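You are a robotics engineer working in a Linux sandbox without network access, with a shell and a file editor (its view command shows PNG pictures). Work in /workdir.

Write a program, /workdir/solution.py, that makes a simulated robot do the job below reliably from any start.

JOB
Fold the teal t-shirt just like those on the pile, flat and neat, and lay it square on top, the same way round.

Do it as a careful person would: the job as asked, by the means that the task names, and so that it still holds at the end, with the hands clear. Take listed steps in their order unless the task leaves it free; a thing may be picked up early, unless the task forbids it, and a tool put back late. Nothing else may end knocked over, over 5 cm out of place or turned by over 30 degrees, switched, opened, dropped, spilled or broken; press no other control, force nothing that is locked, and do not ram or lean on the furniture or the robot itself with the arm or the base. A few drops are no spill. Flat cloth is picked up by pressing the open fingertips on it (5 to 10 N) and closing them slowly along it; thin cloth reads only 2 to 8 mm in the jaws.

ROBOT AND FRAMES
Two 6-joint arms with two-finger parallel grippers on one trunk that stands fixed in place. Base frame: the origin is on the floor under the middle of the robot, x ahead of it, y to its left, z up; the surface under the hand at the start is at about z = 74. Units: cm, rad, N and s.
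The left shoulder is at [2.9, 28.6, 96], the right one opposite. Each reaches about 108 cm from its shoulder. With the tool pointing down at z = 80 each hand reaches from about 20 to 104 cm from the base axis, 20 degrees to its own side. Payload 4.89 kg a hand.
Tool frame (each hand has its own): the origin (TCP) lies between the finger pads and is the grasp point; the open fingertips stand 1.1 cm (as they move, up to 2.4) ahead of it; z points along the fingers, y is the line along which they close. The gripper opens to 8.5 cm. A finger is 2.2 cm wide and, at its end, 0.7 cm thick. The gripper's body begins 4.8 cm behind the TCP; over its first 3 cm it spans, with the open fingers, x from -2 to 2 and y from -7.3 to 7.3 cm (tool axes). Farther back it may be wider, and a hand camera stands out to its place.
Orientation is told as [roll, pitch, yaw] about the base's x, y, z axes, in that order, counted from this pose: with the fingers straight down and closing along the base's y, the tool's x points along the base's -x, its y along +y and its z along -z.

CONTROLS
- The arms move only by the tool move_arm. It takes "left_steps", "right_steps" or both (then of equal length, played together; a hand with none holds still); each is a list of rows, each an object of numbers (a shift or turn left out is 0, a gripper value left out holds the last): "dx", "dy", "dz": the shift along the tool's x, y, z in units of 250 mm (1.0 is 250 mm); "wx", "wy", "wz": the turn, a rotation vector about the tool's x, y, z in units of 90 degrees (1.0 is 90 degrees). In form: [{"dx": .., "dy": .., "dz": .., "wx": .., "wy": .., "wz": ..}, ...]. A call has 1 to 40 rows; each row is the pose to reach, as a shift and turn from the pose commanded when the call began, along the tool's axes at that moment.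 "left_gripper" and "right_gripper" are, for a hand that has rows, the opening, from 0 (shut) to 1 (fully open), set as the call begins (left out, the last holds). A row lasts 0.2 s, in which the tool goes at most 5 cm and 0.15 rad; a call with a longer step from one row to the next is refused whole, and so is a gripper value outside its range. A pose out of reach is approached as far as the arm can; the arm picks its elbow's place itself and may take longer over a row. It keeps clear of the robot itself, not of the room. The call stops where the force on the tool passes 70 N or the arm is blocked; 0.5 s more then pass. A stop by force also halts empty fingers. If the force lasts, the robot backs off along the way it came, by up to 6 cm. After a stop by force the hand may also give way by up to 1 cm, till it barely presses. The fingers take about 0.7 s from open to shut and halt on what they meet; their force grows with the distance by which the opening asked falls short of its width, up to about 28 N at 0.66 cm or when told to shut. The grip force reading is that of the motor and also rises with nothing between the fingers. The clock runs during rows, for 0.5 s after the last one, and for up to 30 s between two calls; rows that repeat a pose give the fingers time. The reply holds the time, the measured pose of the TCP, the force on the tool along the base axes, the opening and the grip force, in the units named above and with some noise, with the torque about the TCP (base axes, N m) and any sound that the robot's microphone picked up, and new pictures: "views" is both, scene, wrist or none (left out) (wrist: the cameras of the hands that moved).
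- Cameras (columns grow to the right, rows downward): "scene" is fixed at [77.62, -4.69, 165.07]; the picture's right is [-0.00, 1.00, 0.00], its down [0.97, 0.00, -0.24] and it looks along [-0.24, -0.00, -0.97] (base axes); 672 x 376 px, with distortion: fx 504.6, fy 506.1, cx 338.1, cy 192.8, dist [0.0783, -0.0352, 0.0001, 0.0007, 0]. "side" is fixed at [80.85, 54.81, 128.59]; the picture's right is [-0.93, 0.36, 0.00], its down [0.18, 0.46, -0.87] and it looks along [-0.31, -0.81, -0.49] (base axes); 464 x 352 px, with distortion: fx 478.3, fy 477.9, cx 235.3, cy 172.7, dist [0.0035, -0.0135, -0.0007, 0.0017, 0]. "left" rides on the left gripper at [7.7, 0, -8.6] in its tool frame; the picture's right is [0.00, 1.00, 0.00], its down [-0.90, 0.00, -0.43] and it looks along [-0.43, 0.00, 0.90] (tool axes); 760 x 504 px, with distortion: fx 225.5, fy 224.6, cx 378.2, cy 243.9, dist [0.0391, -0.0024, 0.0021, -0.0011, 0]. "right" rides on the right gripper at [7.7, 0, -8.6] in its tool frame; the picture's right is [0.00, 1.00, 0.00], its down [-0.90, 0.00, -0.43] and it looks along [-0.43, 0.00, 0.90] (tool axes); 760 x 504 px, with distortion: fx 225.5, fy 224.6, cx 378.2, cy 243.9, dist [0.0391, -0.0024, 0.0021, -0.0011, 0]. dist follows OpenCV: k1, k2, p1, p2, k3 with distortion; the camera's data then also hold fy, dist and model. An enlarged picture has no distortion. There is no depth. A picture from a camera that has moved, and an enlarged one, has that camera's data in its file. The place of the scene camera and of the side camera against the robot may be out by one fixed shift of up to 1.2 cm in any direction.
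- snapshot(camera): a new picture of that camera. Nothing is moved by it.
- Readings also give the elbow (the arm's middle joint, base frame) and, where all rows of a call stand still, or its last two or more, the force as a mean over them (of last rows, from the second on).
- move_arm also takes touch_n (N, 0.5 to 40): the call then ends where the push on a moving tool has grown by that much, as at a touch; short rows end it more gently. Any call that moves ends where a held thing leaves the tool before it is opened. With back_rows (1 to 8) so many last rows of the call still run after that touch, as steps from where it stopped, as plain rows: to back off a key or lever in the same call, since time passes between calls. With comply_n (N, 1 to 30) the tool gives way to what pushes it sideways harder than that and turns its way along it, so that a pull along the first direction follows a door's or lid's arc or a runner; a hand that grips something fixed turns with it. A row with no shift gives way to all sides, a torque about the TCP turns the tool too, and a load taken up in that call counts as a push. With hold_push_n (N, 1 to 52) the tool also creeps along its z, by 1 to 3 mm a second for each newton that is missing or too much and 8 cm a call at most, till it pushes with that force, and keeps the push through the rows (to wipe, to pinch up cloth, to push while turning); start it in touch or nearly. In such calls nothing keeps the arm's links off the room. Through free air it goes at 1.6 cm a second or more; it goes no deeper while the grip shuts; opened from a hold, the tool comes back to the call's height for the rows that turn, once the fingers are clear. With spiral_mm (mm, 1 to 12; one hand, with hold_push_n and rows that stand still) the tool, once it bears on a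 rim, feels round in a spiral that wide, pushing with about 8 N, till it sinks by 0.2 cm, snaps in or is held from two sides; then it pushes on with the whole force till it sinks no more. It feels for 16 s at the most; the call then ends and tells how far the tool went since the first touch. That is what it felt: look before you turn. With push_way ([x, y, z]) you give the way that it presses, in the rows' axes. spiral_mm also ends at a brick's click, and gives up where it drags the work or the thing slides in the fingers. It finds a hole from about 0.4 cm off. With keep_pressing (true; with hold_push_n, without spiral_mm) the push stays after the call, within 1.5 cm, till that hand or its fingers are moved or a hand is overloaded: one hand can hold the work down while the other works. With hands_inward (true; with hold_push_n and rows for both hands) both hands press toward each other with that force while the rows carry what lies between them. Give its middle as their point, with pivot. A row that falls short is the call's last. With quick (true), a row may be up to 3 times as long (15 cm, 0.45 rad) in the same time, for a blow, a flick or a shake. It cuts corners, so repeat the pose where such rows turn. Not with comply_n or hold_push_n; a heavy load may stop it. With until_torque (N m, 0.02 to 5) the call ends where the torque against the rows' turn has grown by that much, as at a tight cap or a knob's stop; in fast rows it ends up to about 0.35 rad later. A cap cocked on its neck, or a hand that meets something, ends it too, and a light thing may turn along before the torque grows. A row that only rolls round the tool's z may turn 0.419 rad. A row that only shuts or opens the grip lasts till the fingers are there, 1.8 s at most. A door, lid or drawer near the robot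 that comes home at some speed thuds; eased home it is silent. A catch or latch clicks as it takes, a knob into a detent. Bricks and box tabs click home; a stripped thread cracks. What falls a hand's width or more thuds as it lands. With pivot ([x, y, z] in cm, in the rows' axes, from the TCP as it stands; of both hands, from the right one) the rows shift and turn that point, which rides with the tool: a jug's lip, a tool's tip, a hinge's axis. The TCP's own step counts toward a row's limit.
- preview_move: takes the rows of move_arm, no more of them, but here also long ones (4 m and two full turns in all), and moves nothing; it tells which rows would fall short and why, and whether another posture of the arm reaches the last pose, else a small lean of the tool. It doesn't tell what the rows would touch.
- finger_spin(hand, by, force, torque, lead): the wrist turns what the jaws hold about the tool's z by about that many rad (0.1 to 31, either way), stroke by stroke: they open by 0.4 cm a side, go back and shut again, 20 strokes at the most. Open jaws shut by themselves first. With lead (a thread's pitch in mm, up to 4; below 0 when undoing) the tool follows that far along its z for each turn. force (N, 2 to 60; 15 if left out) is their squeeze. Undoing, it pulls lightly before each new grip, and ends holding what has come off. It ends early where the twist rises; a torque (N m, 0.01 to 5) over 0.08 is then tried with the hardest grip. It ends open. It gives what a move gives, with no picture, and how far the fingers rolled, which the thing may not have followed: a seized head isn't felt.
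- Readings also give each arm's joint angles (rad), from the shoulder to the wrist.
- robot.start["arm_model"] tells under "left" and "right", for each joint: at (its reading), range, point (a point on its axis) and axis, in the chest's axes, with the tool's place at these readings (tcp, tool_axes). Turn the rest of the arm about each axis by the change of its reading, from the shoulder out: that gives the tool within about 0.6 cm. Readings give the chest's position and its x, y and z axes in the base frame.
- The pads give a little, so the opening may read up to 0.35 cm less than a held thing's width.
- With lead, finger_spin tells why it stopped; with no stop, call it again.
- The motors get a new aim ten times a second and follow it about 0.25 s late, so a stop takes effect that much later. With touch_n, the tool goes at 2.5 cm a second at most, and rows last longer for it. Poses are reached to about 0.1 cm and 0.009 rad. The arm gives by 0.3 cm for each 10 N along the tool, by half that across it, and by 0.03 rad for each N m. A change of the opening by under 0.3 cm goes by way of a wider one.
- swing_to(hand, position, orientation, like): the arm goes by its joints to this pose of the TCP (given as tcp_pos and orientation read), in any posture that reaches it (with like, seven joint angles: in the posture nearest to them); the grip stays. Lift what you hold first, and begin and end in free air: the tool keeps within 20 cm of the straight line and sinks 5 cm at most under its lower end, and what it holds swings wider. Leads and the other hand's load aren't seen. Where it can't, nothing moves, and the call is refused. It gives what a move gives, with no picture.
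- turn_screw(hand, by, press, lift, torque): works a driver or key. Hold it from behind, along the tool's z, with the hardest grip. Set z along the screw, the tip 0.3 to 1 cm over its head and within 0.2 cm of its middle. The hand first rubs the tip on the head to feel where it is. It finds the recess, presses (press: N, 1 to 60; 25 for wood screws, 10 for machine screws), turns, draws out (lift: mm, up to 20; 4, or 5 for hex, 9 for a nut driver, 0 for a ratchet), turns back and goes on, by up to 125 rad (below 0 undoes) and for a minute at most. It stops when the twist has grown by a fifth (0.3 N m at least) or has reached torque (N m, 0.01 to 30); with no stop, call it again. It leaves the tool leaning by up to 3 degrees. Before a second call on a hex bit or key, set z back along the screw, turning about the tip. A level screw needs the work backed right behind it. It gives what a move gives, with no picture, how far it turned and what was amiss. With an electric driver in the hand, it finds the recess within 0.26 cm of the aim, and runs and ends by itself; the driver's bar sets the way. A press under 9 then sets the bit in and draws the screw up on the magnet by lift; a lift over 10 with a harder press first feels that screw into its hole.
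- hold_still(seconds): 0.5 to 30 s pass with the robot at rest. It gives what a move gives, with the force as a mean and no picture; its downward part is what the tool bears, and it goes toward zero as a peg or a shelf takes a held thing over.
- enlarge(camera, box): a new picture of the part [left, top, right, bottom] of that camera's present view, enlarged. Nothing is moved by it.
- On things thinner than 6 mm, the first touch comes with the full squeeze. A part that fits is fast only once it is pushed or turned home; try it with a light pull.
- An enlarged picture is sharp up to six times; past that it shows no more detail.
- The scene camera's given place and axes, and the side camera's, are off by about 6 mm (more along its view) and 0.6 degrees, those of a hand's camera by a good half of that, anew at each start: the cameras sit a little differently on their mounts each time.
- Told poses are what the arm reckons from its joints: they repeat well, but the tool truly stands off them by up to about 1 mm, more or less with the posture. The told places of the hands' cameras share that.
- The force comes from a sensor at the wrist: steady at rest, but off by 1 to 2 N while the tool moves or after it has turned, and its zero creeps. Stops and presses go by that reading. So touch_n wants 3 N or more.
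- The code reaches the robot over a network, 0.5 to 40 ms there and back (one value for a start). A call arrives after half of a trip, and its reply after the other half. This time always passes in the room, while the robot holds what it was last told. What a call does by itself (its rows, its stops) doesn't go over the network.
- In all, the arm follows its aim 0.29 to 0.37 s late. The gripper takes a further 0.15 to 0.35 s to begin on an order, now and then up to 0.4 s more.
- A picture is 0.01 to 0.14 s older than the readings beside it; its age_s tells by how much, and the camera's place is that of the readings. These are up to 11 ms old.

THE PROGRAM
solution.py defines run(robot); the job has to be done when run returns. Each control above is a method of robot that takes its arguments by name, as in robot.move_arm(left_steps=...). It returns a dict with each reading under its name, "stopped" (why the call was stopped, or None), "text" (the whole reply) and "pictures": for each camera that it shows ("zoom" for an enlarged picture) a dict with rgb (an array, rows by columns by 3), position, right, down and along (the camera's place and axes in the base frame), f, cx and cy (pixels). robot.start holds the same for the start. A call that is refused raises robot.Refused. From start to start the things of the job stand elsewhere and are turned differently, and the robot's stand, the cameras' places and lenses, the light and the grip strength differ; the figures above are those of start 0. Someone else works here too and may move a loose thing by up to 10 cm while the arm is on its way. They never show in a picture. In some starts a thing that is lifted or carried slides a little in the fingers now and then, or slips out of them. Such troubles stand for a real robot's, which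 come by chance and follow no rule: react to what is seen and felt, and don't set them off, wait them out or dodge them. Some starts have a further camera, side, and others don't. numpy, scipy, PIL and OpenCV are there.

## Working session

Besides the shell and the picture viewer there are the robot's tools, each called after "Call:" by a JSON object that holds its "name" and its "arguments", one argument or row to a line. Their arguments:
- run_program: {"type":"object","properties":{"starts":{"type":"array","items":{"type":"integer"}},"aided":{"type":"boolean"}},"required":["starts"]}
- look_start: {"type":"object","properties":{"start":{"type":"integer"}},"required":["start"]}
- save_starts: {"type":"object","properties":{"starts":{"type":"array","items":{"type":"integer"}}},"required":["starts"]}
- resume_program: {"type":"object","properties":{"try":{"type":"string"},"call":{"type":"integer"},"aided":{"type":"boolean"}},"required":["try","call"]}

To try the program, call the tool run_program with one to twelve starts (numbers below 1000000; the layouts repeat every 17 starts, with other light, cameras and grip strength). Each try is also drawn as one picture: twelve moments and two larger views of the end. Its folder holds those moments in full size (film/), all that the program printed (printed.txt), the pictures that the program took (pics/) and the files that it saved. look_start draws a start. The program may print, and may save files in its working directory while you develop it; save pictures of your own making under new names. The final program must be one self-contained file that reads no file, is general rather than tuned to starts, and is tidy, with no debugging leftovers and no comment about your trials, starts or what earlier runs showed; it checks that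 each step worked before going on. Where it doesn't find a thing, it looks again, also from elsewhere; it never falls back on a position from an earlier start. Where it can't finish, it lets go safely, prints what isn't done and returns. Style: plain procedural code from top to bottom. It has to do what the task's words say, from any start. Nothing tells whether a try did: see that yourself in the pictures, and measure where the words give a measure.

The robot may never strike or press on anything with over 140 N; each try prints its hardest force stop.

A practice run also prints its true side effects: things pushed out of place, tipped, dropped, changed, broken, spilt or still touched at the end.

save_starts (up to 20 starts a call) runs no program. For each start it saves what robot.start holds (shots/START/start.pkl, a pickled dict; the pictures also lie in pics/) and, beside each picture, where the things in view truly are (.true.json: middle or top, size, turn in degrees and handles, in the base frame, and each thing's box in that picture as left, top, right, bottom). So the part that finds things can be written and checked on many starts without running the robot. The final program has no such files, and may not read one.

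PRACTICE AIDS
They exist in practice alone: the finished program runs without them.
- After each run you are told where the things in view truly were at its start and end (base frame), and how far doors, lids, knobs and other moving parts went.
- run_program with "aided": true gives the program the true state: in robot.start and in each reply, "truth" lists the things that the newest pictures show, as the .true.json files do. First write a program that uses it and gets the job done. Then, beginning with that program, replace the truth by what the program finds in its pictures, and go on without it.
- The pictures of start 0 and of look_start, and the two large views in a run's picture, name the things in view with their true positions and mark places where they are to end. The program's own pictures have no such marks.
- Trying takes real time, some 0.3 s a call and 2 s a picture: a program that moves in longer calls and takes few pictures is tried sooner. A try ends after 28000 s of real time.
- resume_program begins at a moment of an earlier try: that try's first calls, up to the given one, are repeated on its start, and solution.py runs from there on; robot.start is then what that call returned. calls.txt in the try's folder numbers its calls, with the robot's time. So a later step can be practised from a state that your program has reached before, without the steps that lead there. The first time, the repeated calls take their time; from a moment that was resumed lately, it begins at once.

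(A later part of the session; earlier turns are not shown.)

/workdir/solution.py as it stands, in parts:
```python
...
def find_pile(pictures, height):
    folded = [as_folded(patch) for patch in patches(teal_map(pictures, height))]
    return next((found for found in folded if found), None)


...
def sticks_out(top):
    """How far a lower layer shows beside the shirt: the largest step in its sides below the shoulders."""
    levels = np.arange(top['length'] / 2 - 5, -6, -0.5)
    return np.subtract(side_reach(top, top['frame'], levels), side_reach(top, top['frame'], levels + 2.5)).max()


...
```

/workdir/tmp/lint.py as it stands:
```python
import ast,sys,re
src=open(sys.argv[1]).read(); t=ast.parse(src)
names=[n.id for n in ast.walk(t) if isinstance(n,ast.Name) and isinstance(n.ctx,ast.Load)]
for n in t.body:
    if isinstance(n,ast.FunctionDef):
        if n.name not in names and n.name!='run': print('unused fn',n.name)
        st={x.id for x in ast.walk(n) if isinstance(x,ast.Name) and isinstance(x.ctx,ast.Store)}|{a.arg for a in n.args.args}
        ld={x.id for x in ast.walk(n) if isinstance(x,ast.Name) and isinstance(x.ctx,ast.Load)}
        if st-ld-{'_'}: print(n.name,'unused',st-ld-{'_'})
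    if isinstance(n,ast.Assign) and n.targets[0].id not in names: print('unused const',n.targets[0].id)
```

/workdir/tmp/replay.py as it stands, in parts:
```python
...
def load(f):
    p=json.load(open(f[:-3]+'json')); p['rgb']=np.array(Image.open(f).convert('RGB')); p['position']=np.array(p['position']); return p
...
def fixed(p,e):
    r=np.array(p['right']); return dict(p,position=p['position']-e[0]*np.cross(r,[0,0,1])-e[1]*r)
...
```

View /workdir/tmp/a.png

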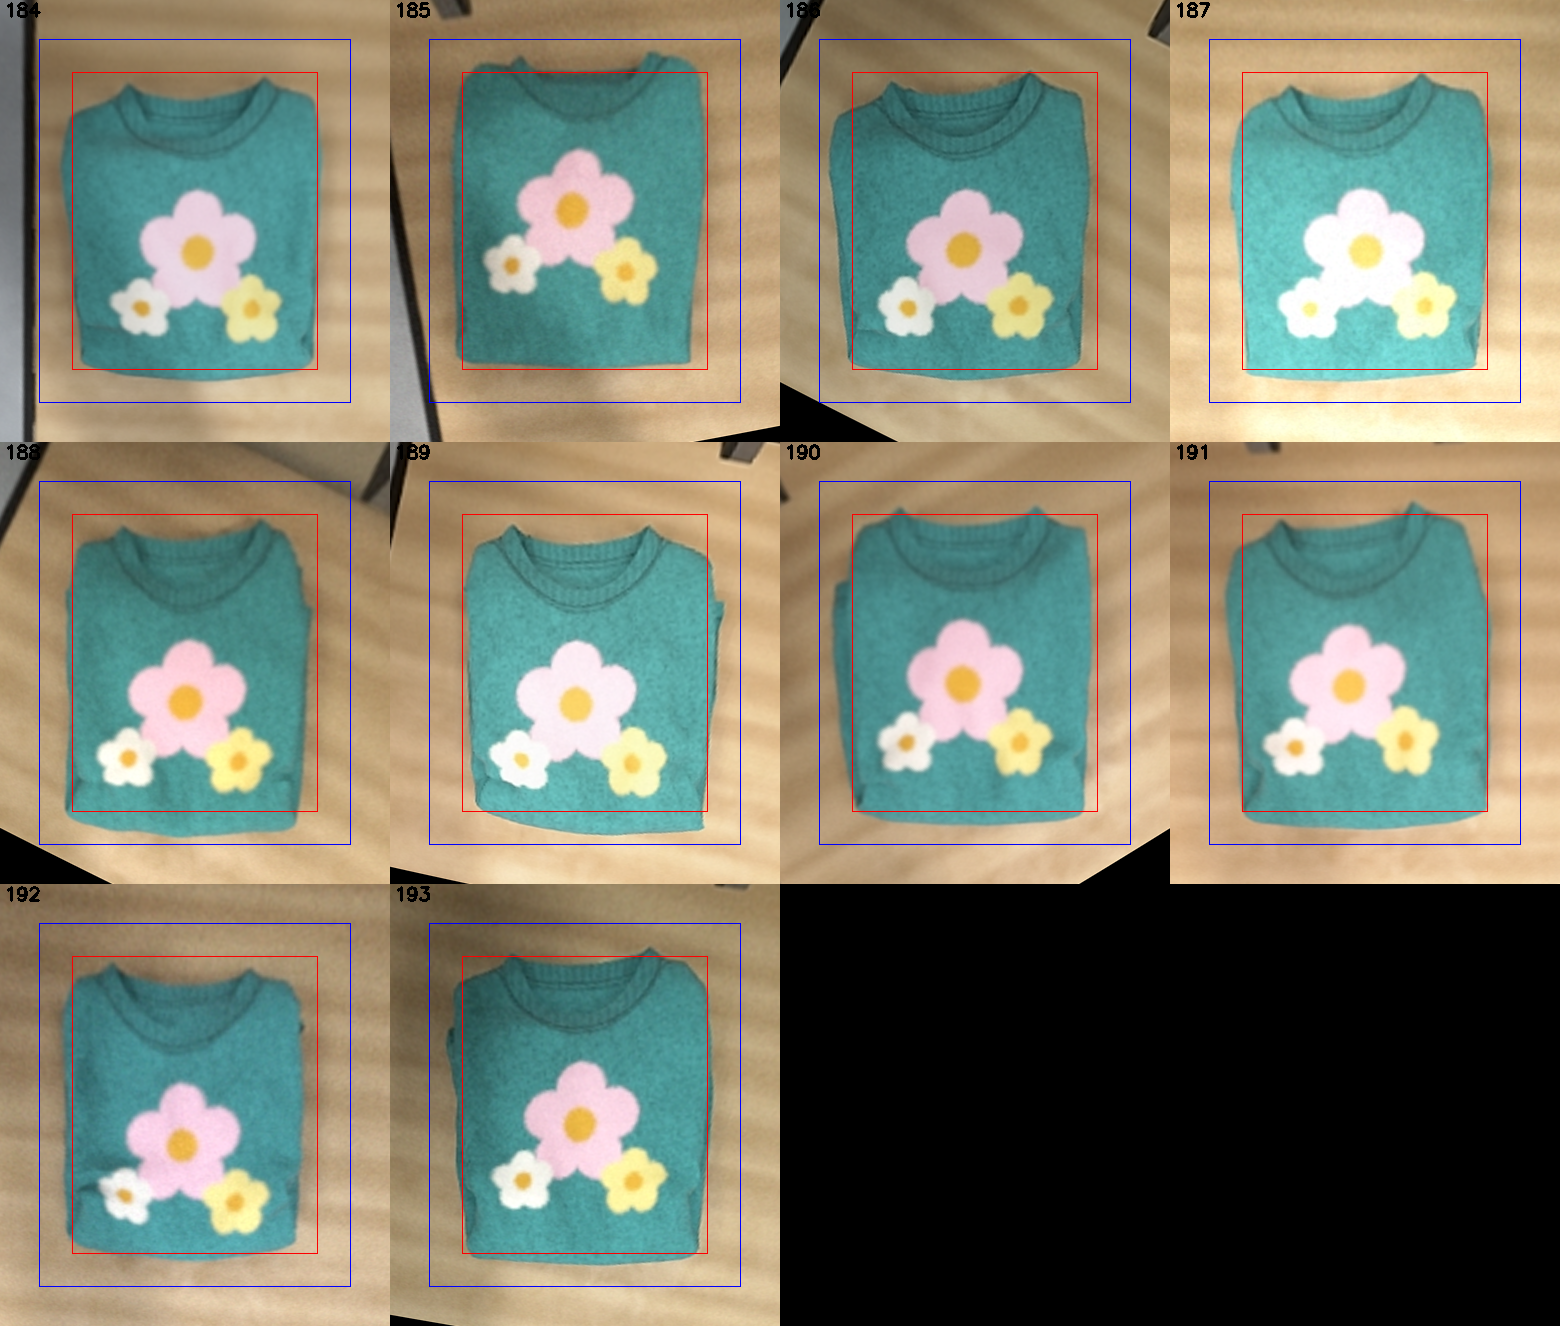

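View /workdir/runs/038_start187/film.png

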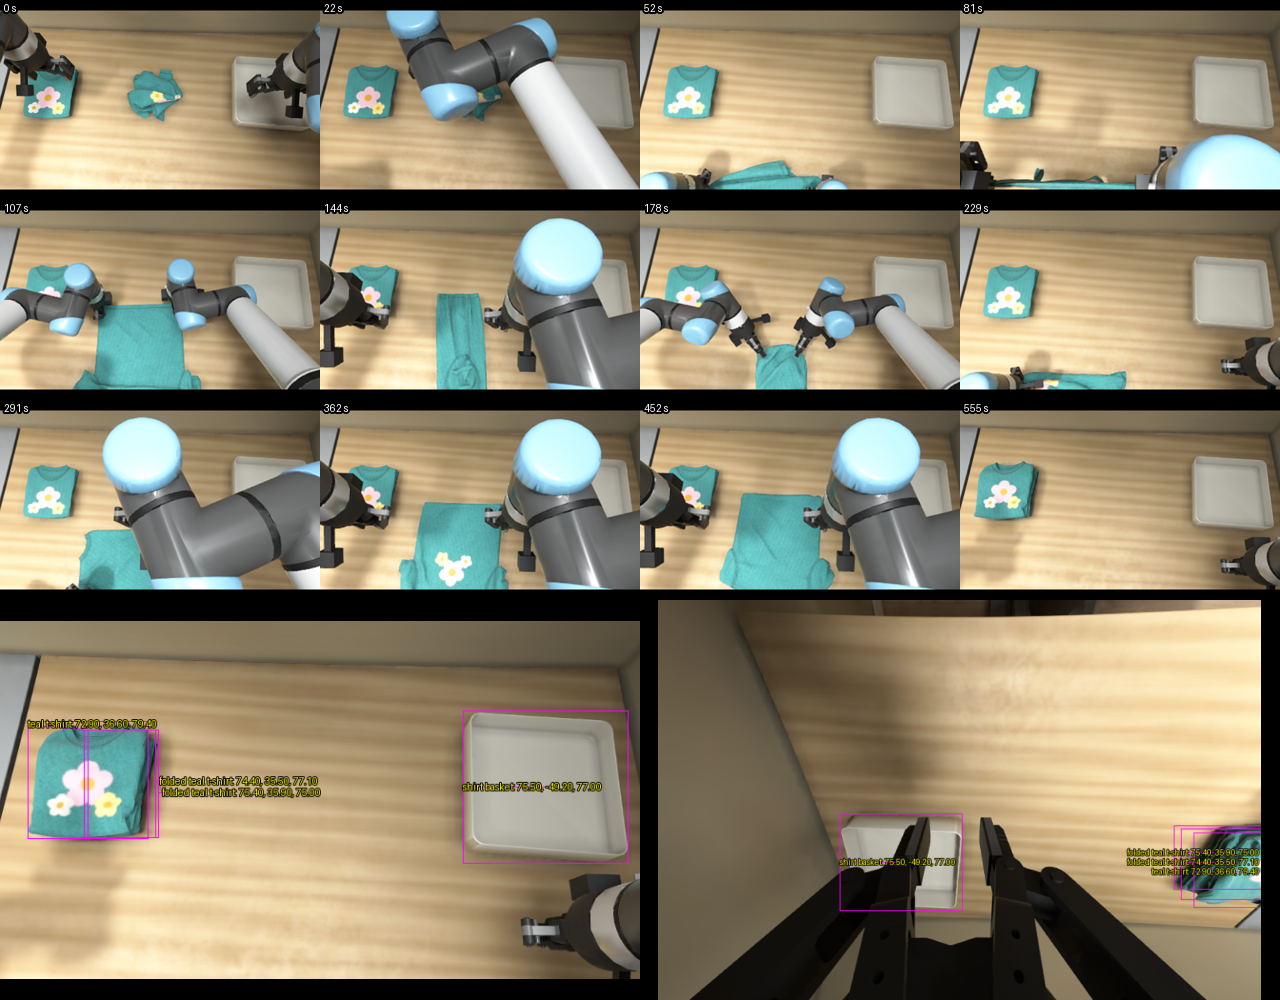

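View /workdir/runs/038_start185/film.png

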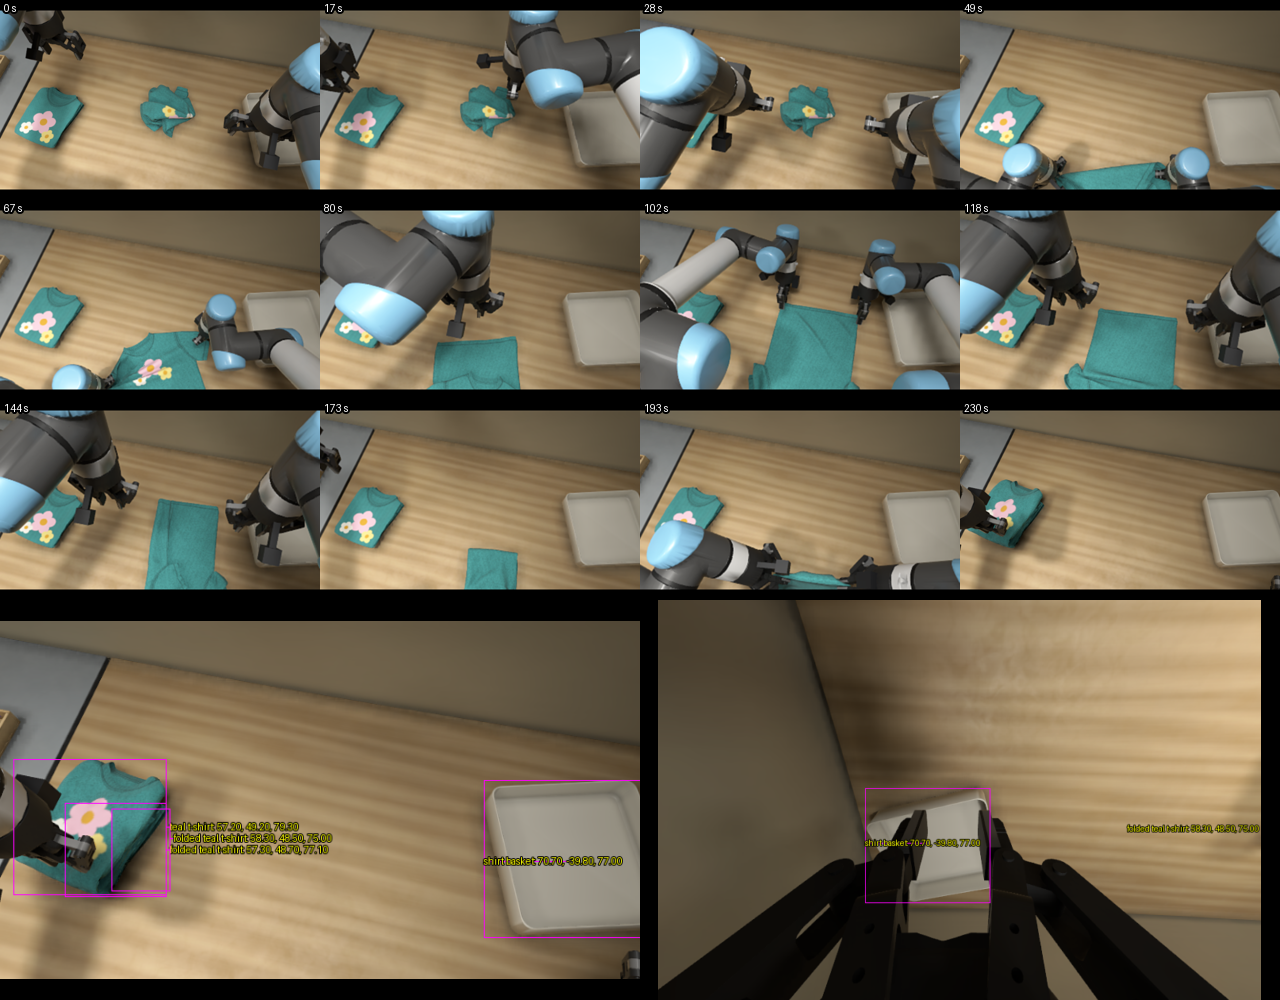

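View /workdir/tmp/b.png

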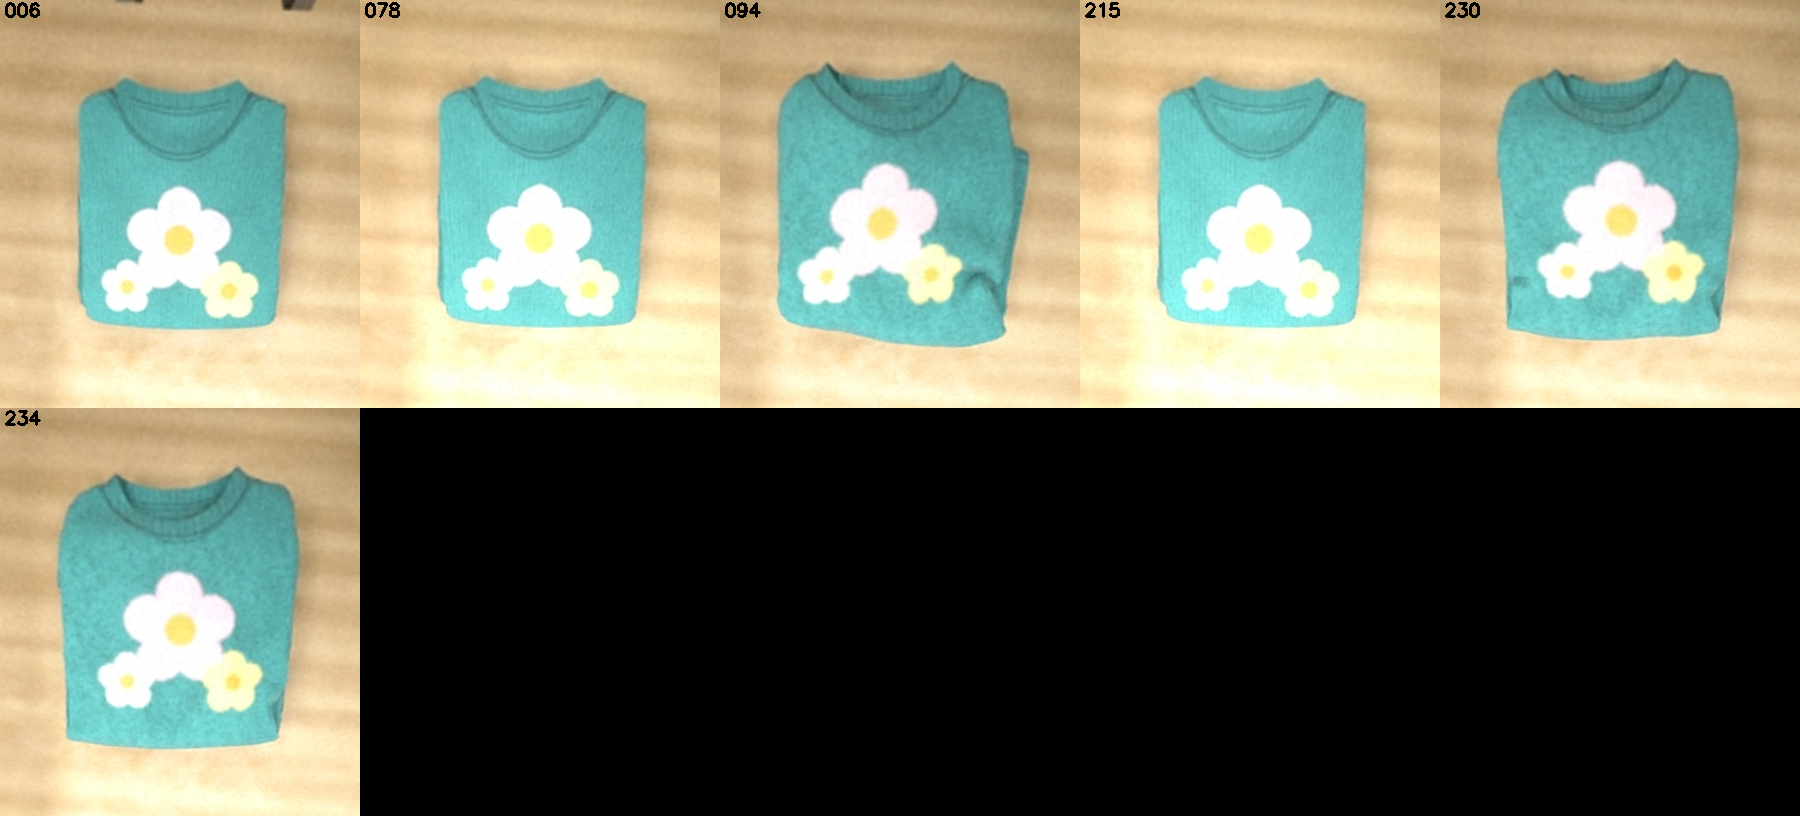

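```bash
cd /workdir && python3 - <<'E'
import sys; sys.path.insert(0,'tmp'); import final as F, replay as R
d='runs/038_start187'; c=R.cal(d)
print('sticks out',F.sticks_out(F.find_pile([R.fixed(R.load(d+'/pics/094_left.png'),c['left'][0])],5.1)))
E
cmp solution.py runs/038_start193/solution.py && echo "solution.py is the tried file"; python3 tmp/lint.py solution.py
```

```text
sticks out 1.681882657676983
solution.py is the tried file
```

```bash
cd /workdir && cmp solution.py old/final_038.py && echo same && python3 -c "import ast;ast.parse(open('solution.py').read());print('parses')"
```

```text
same
parses
```

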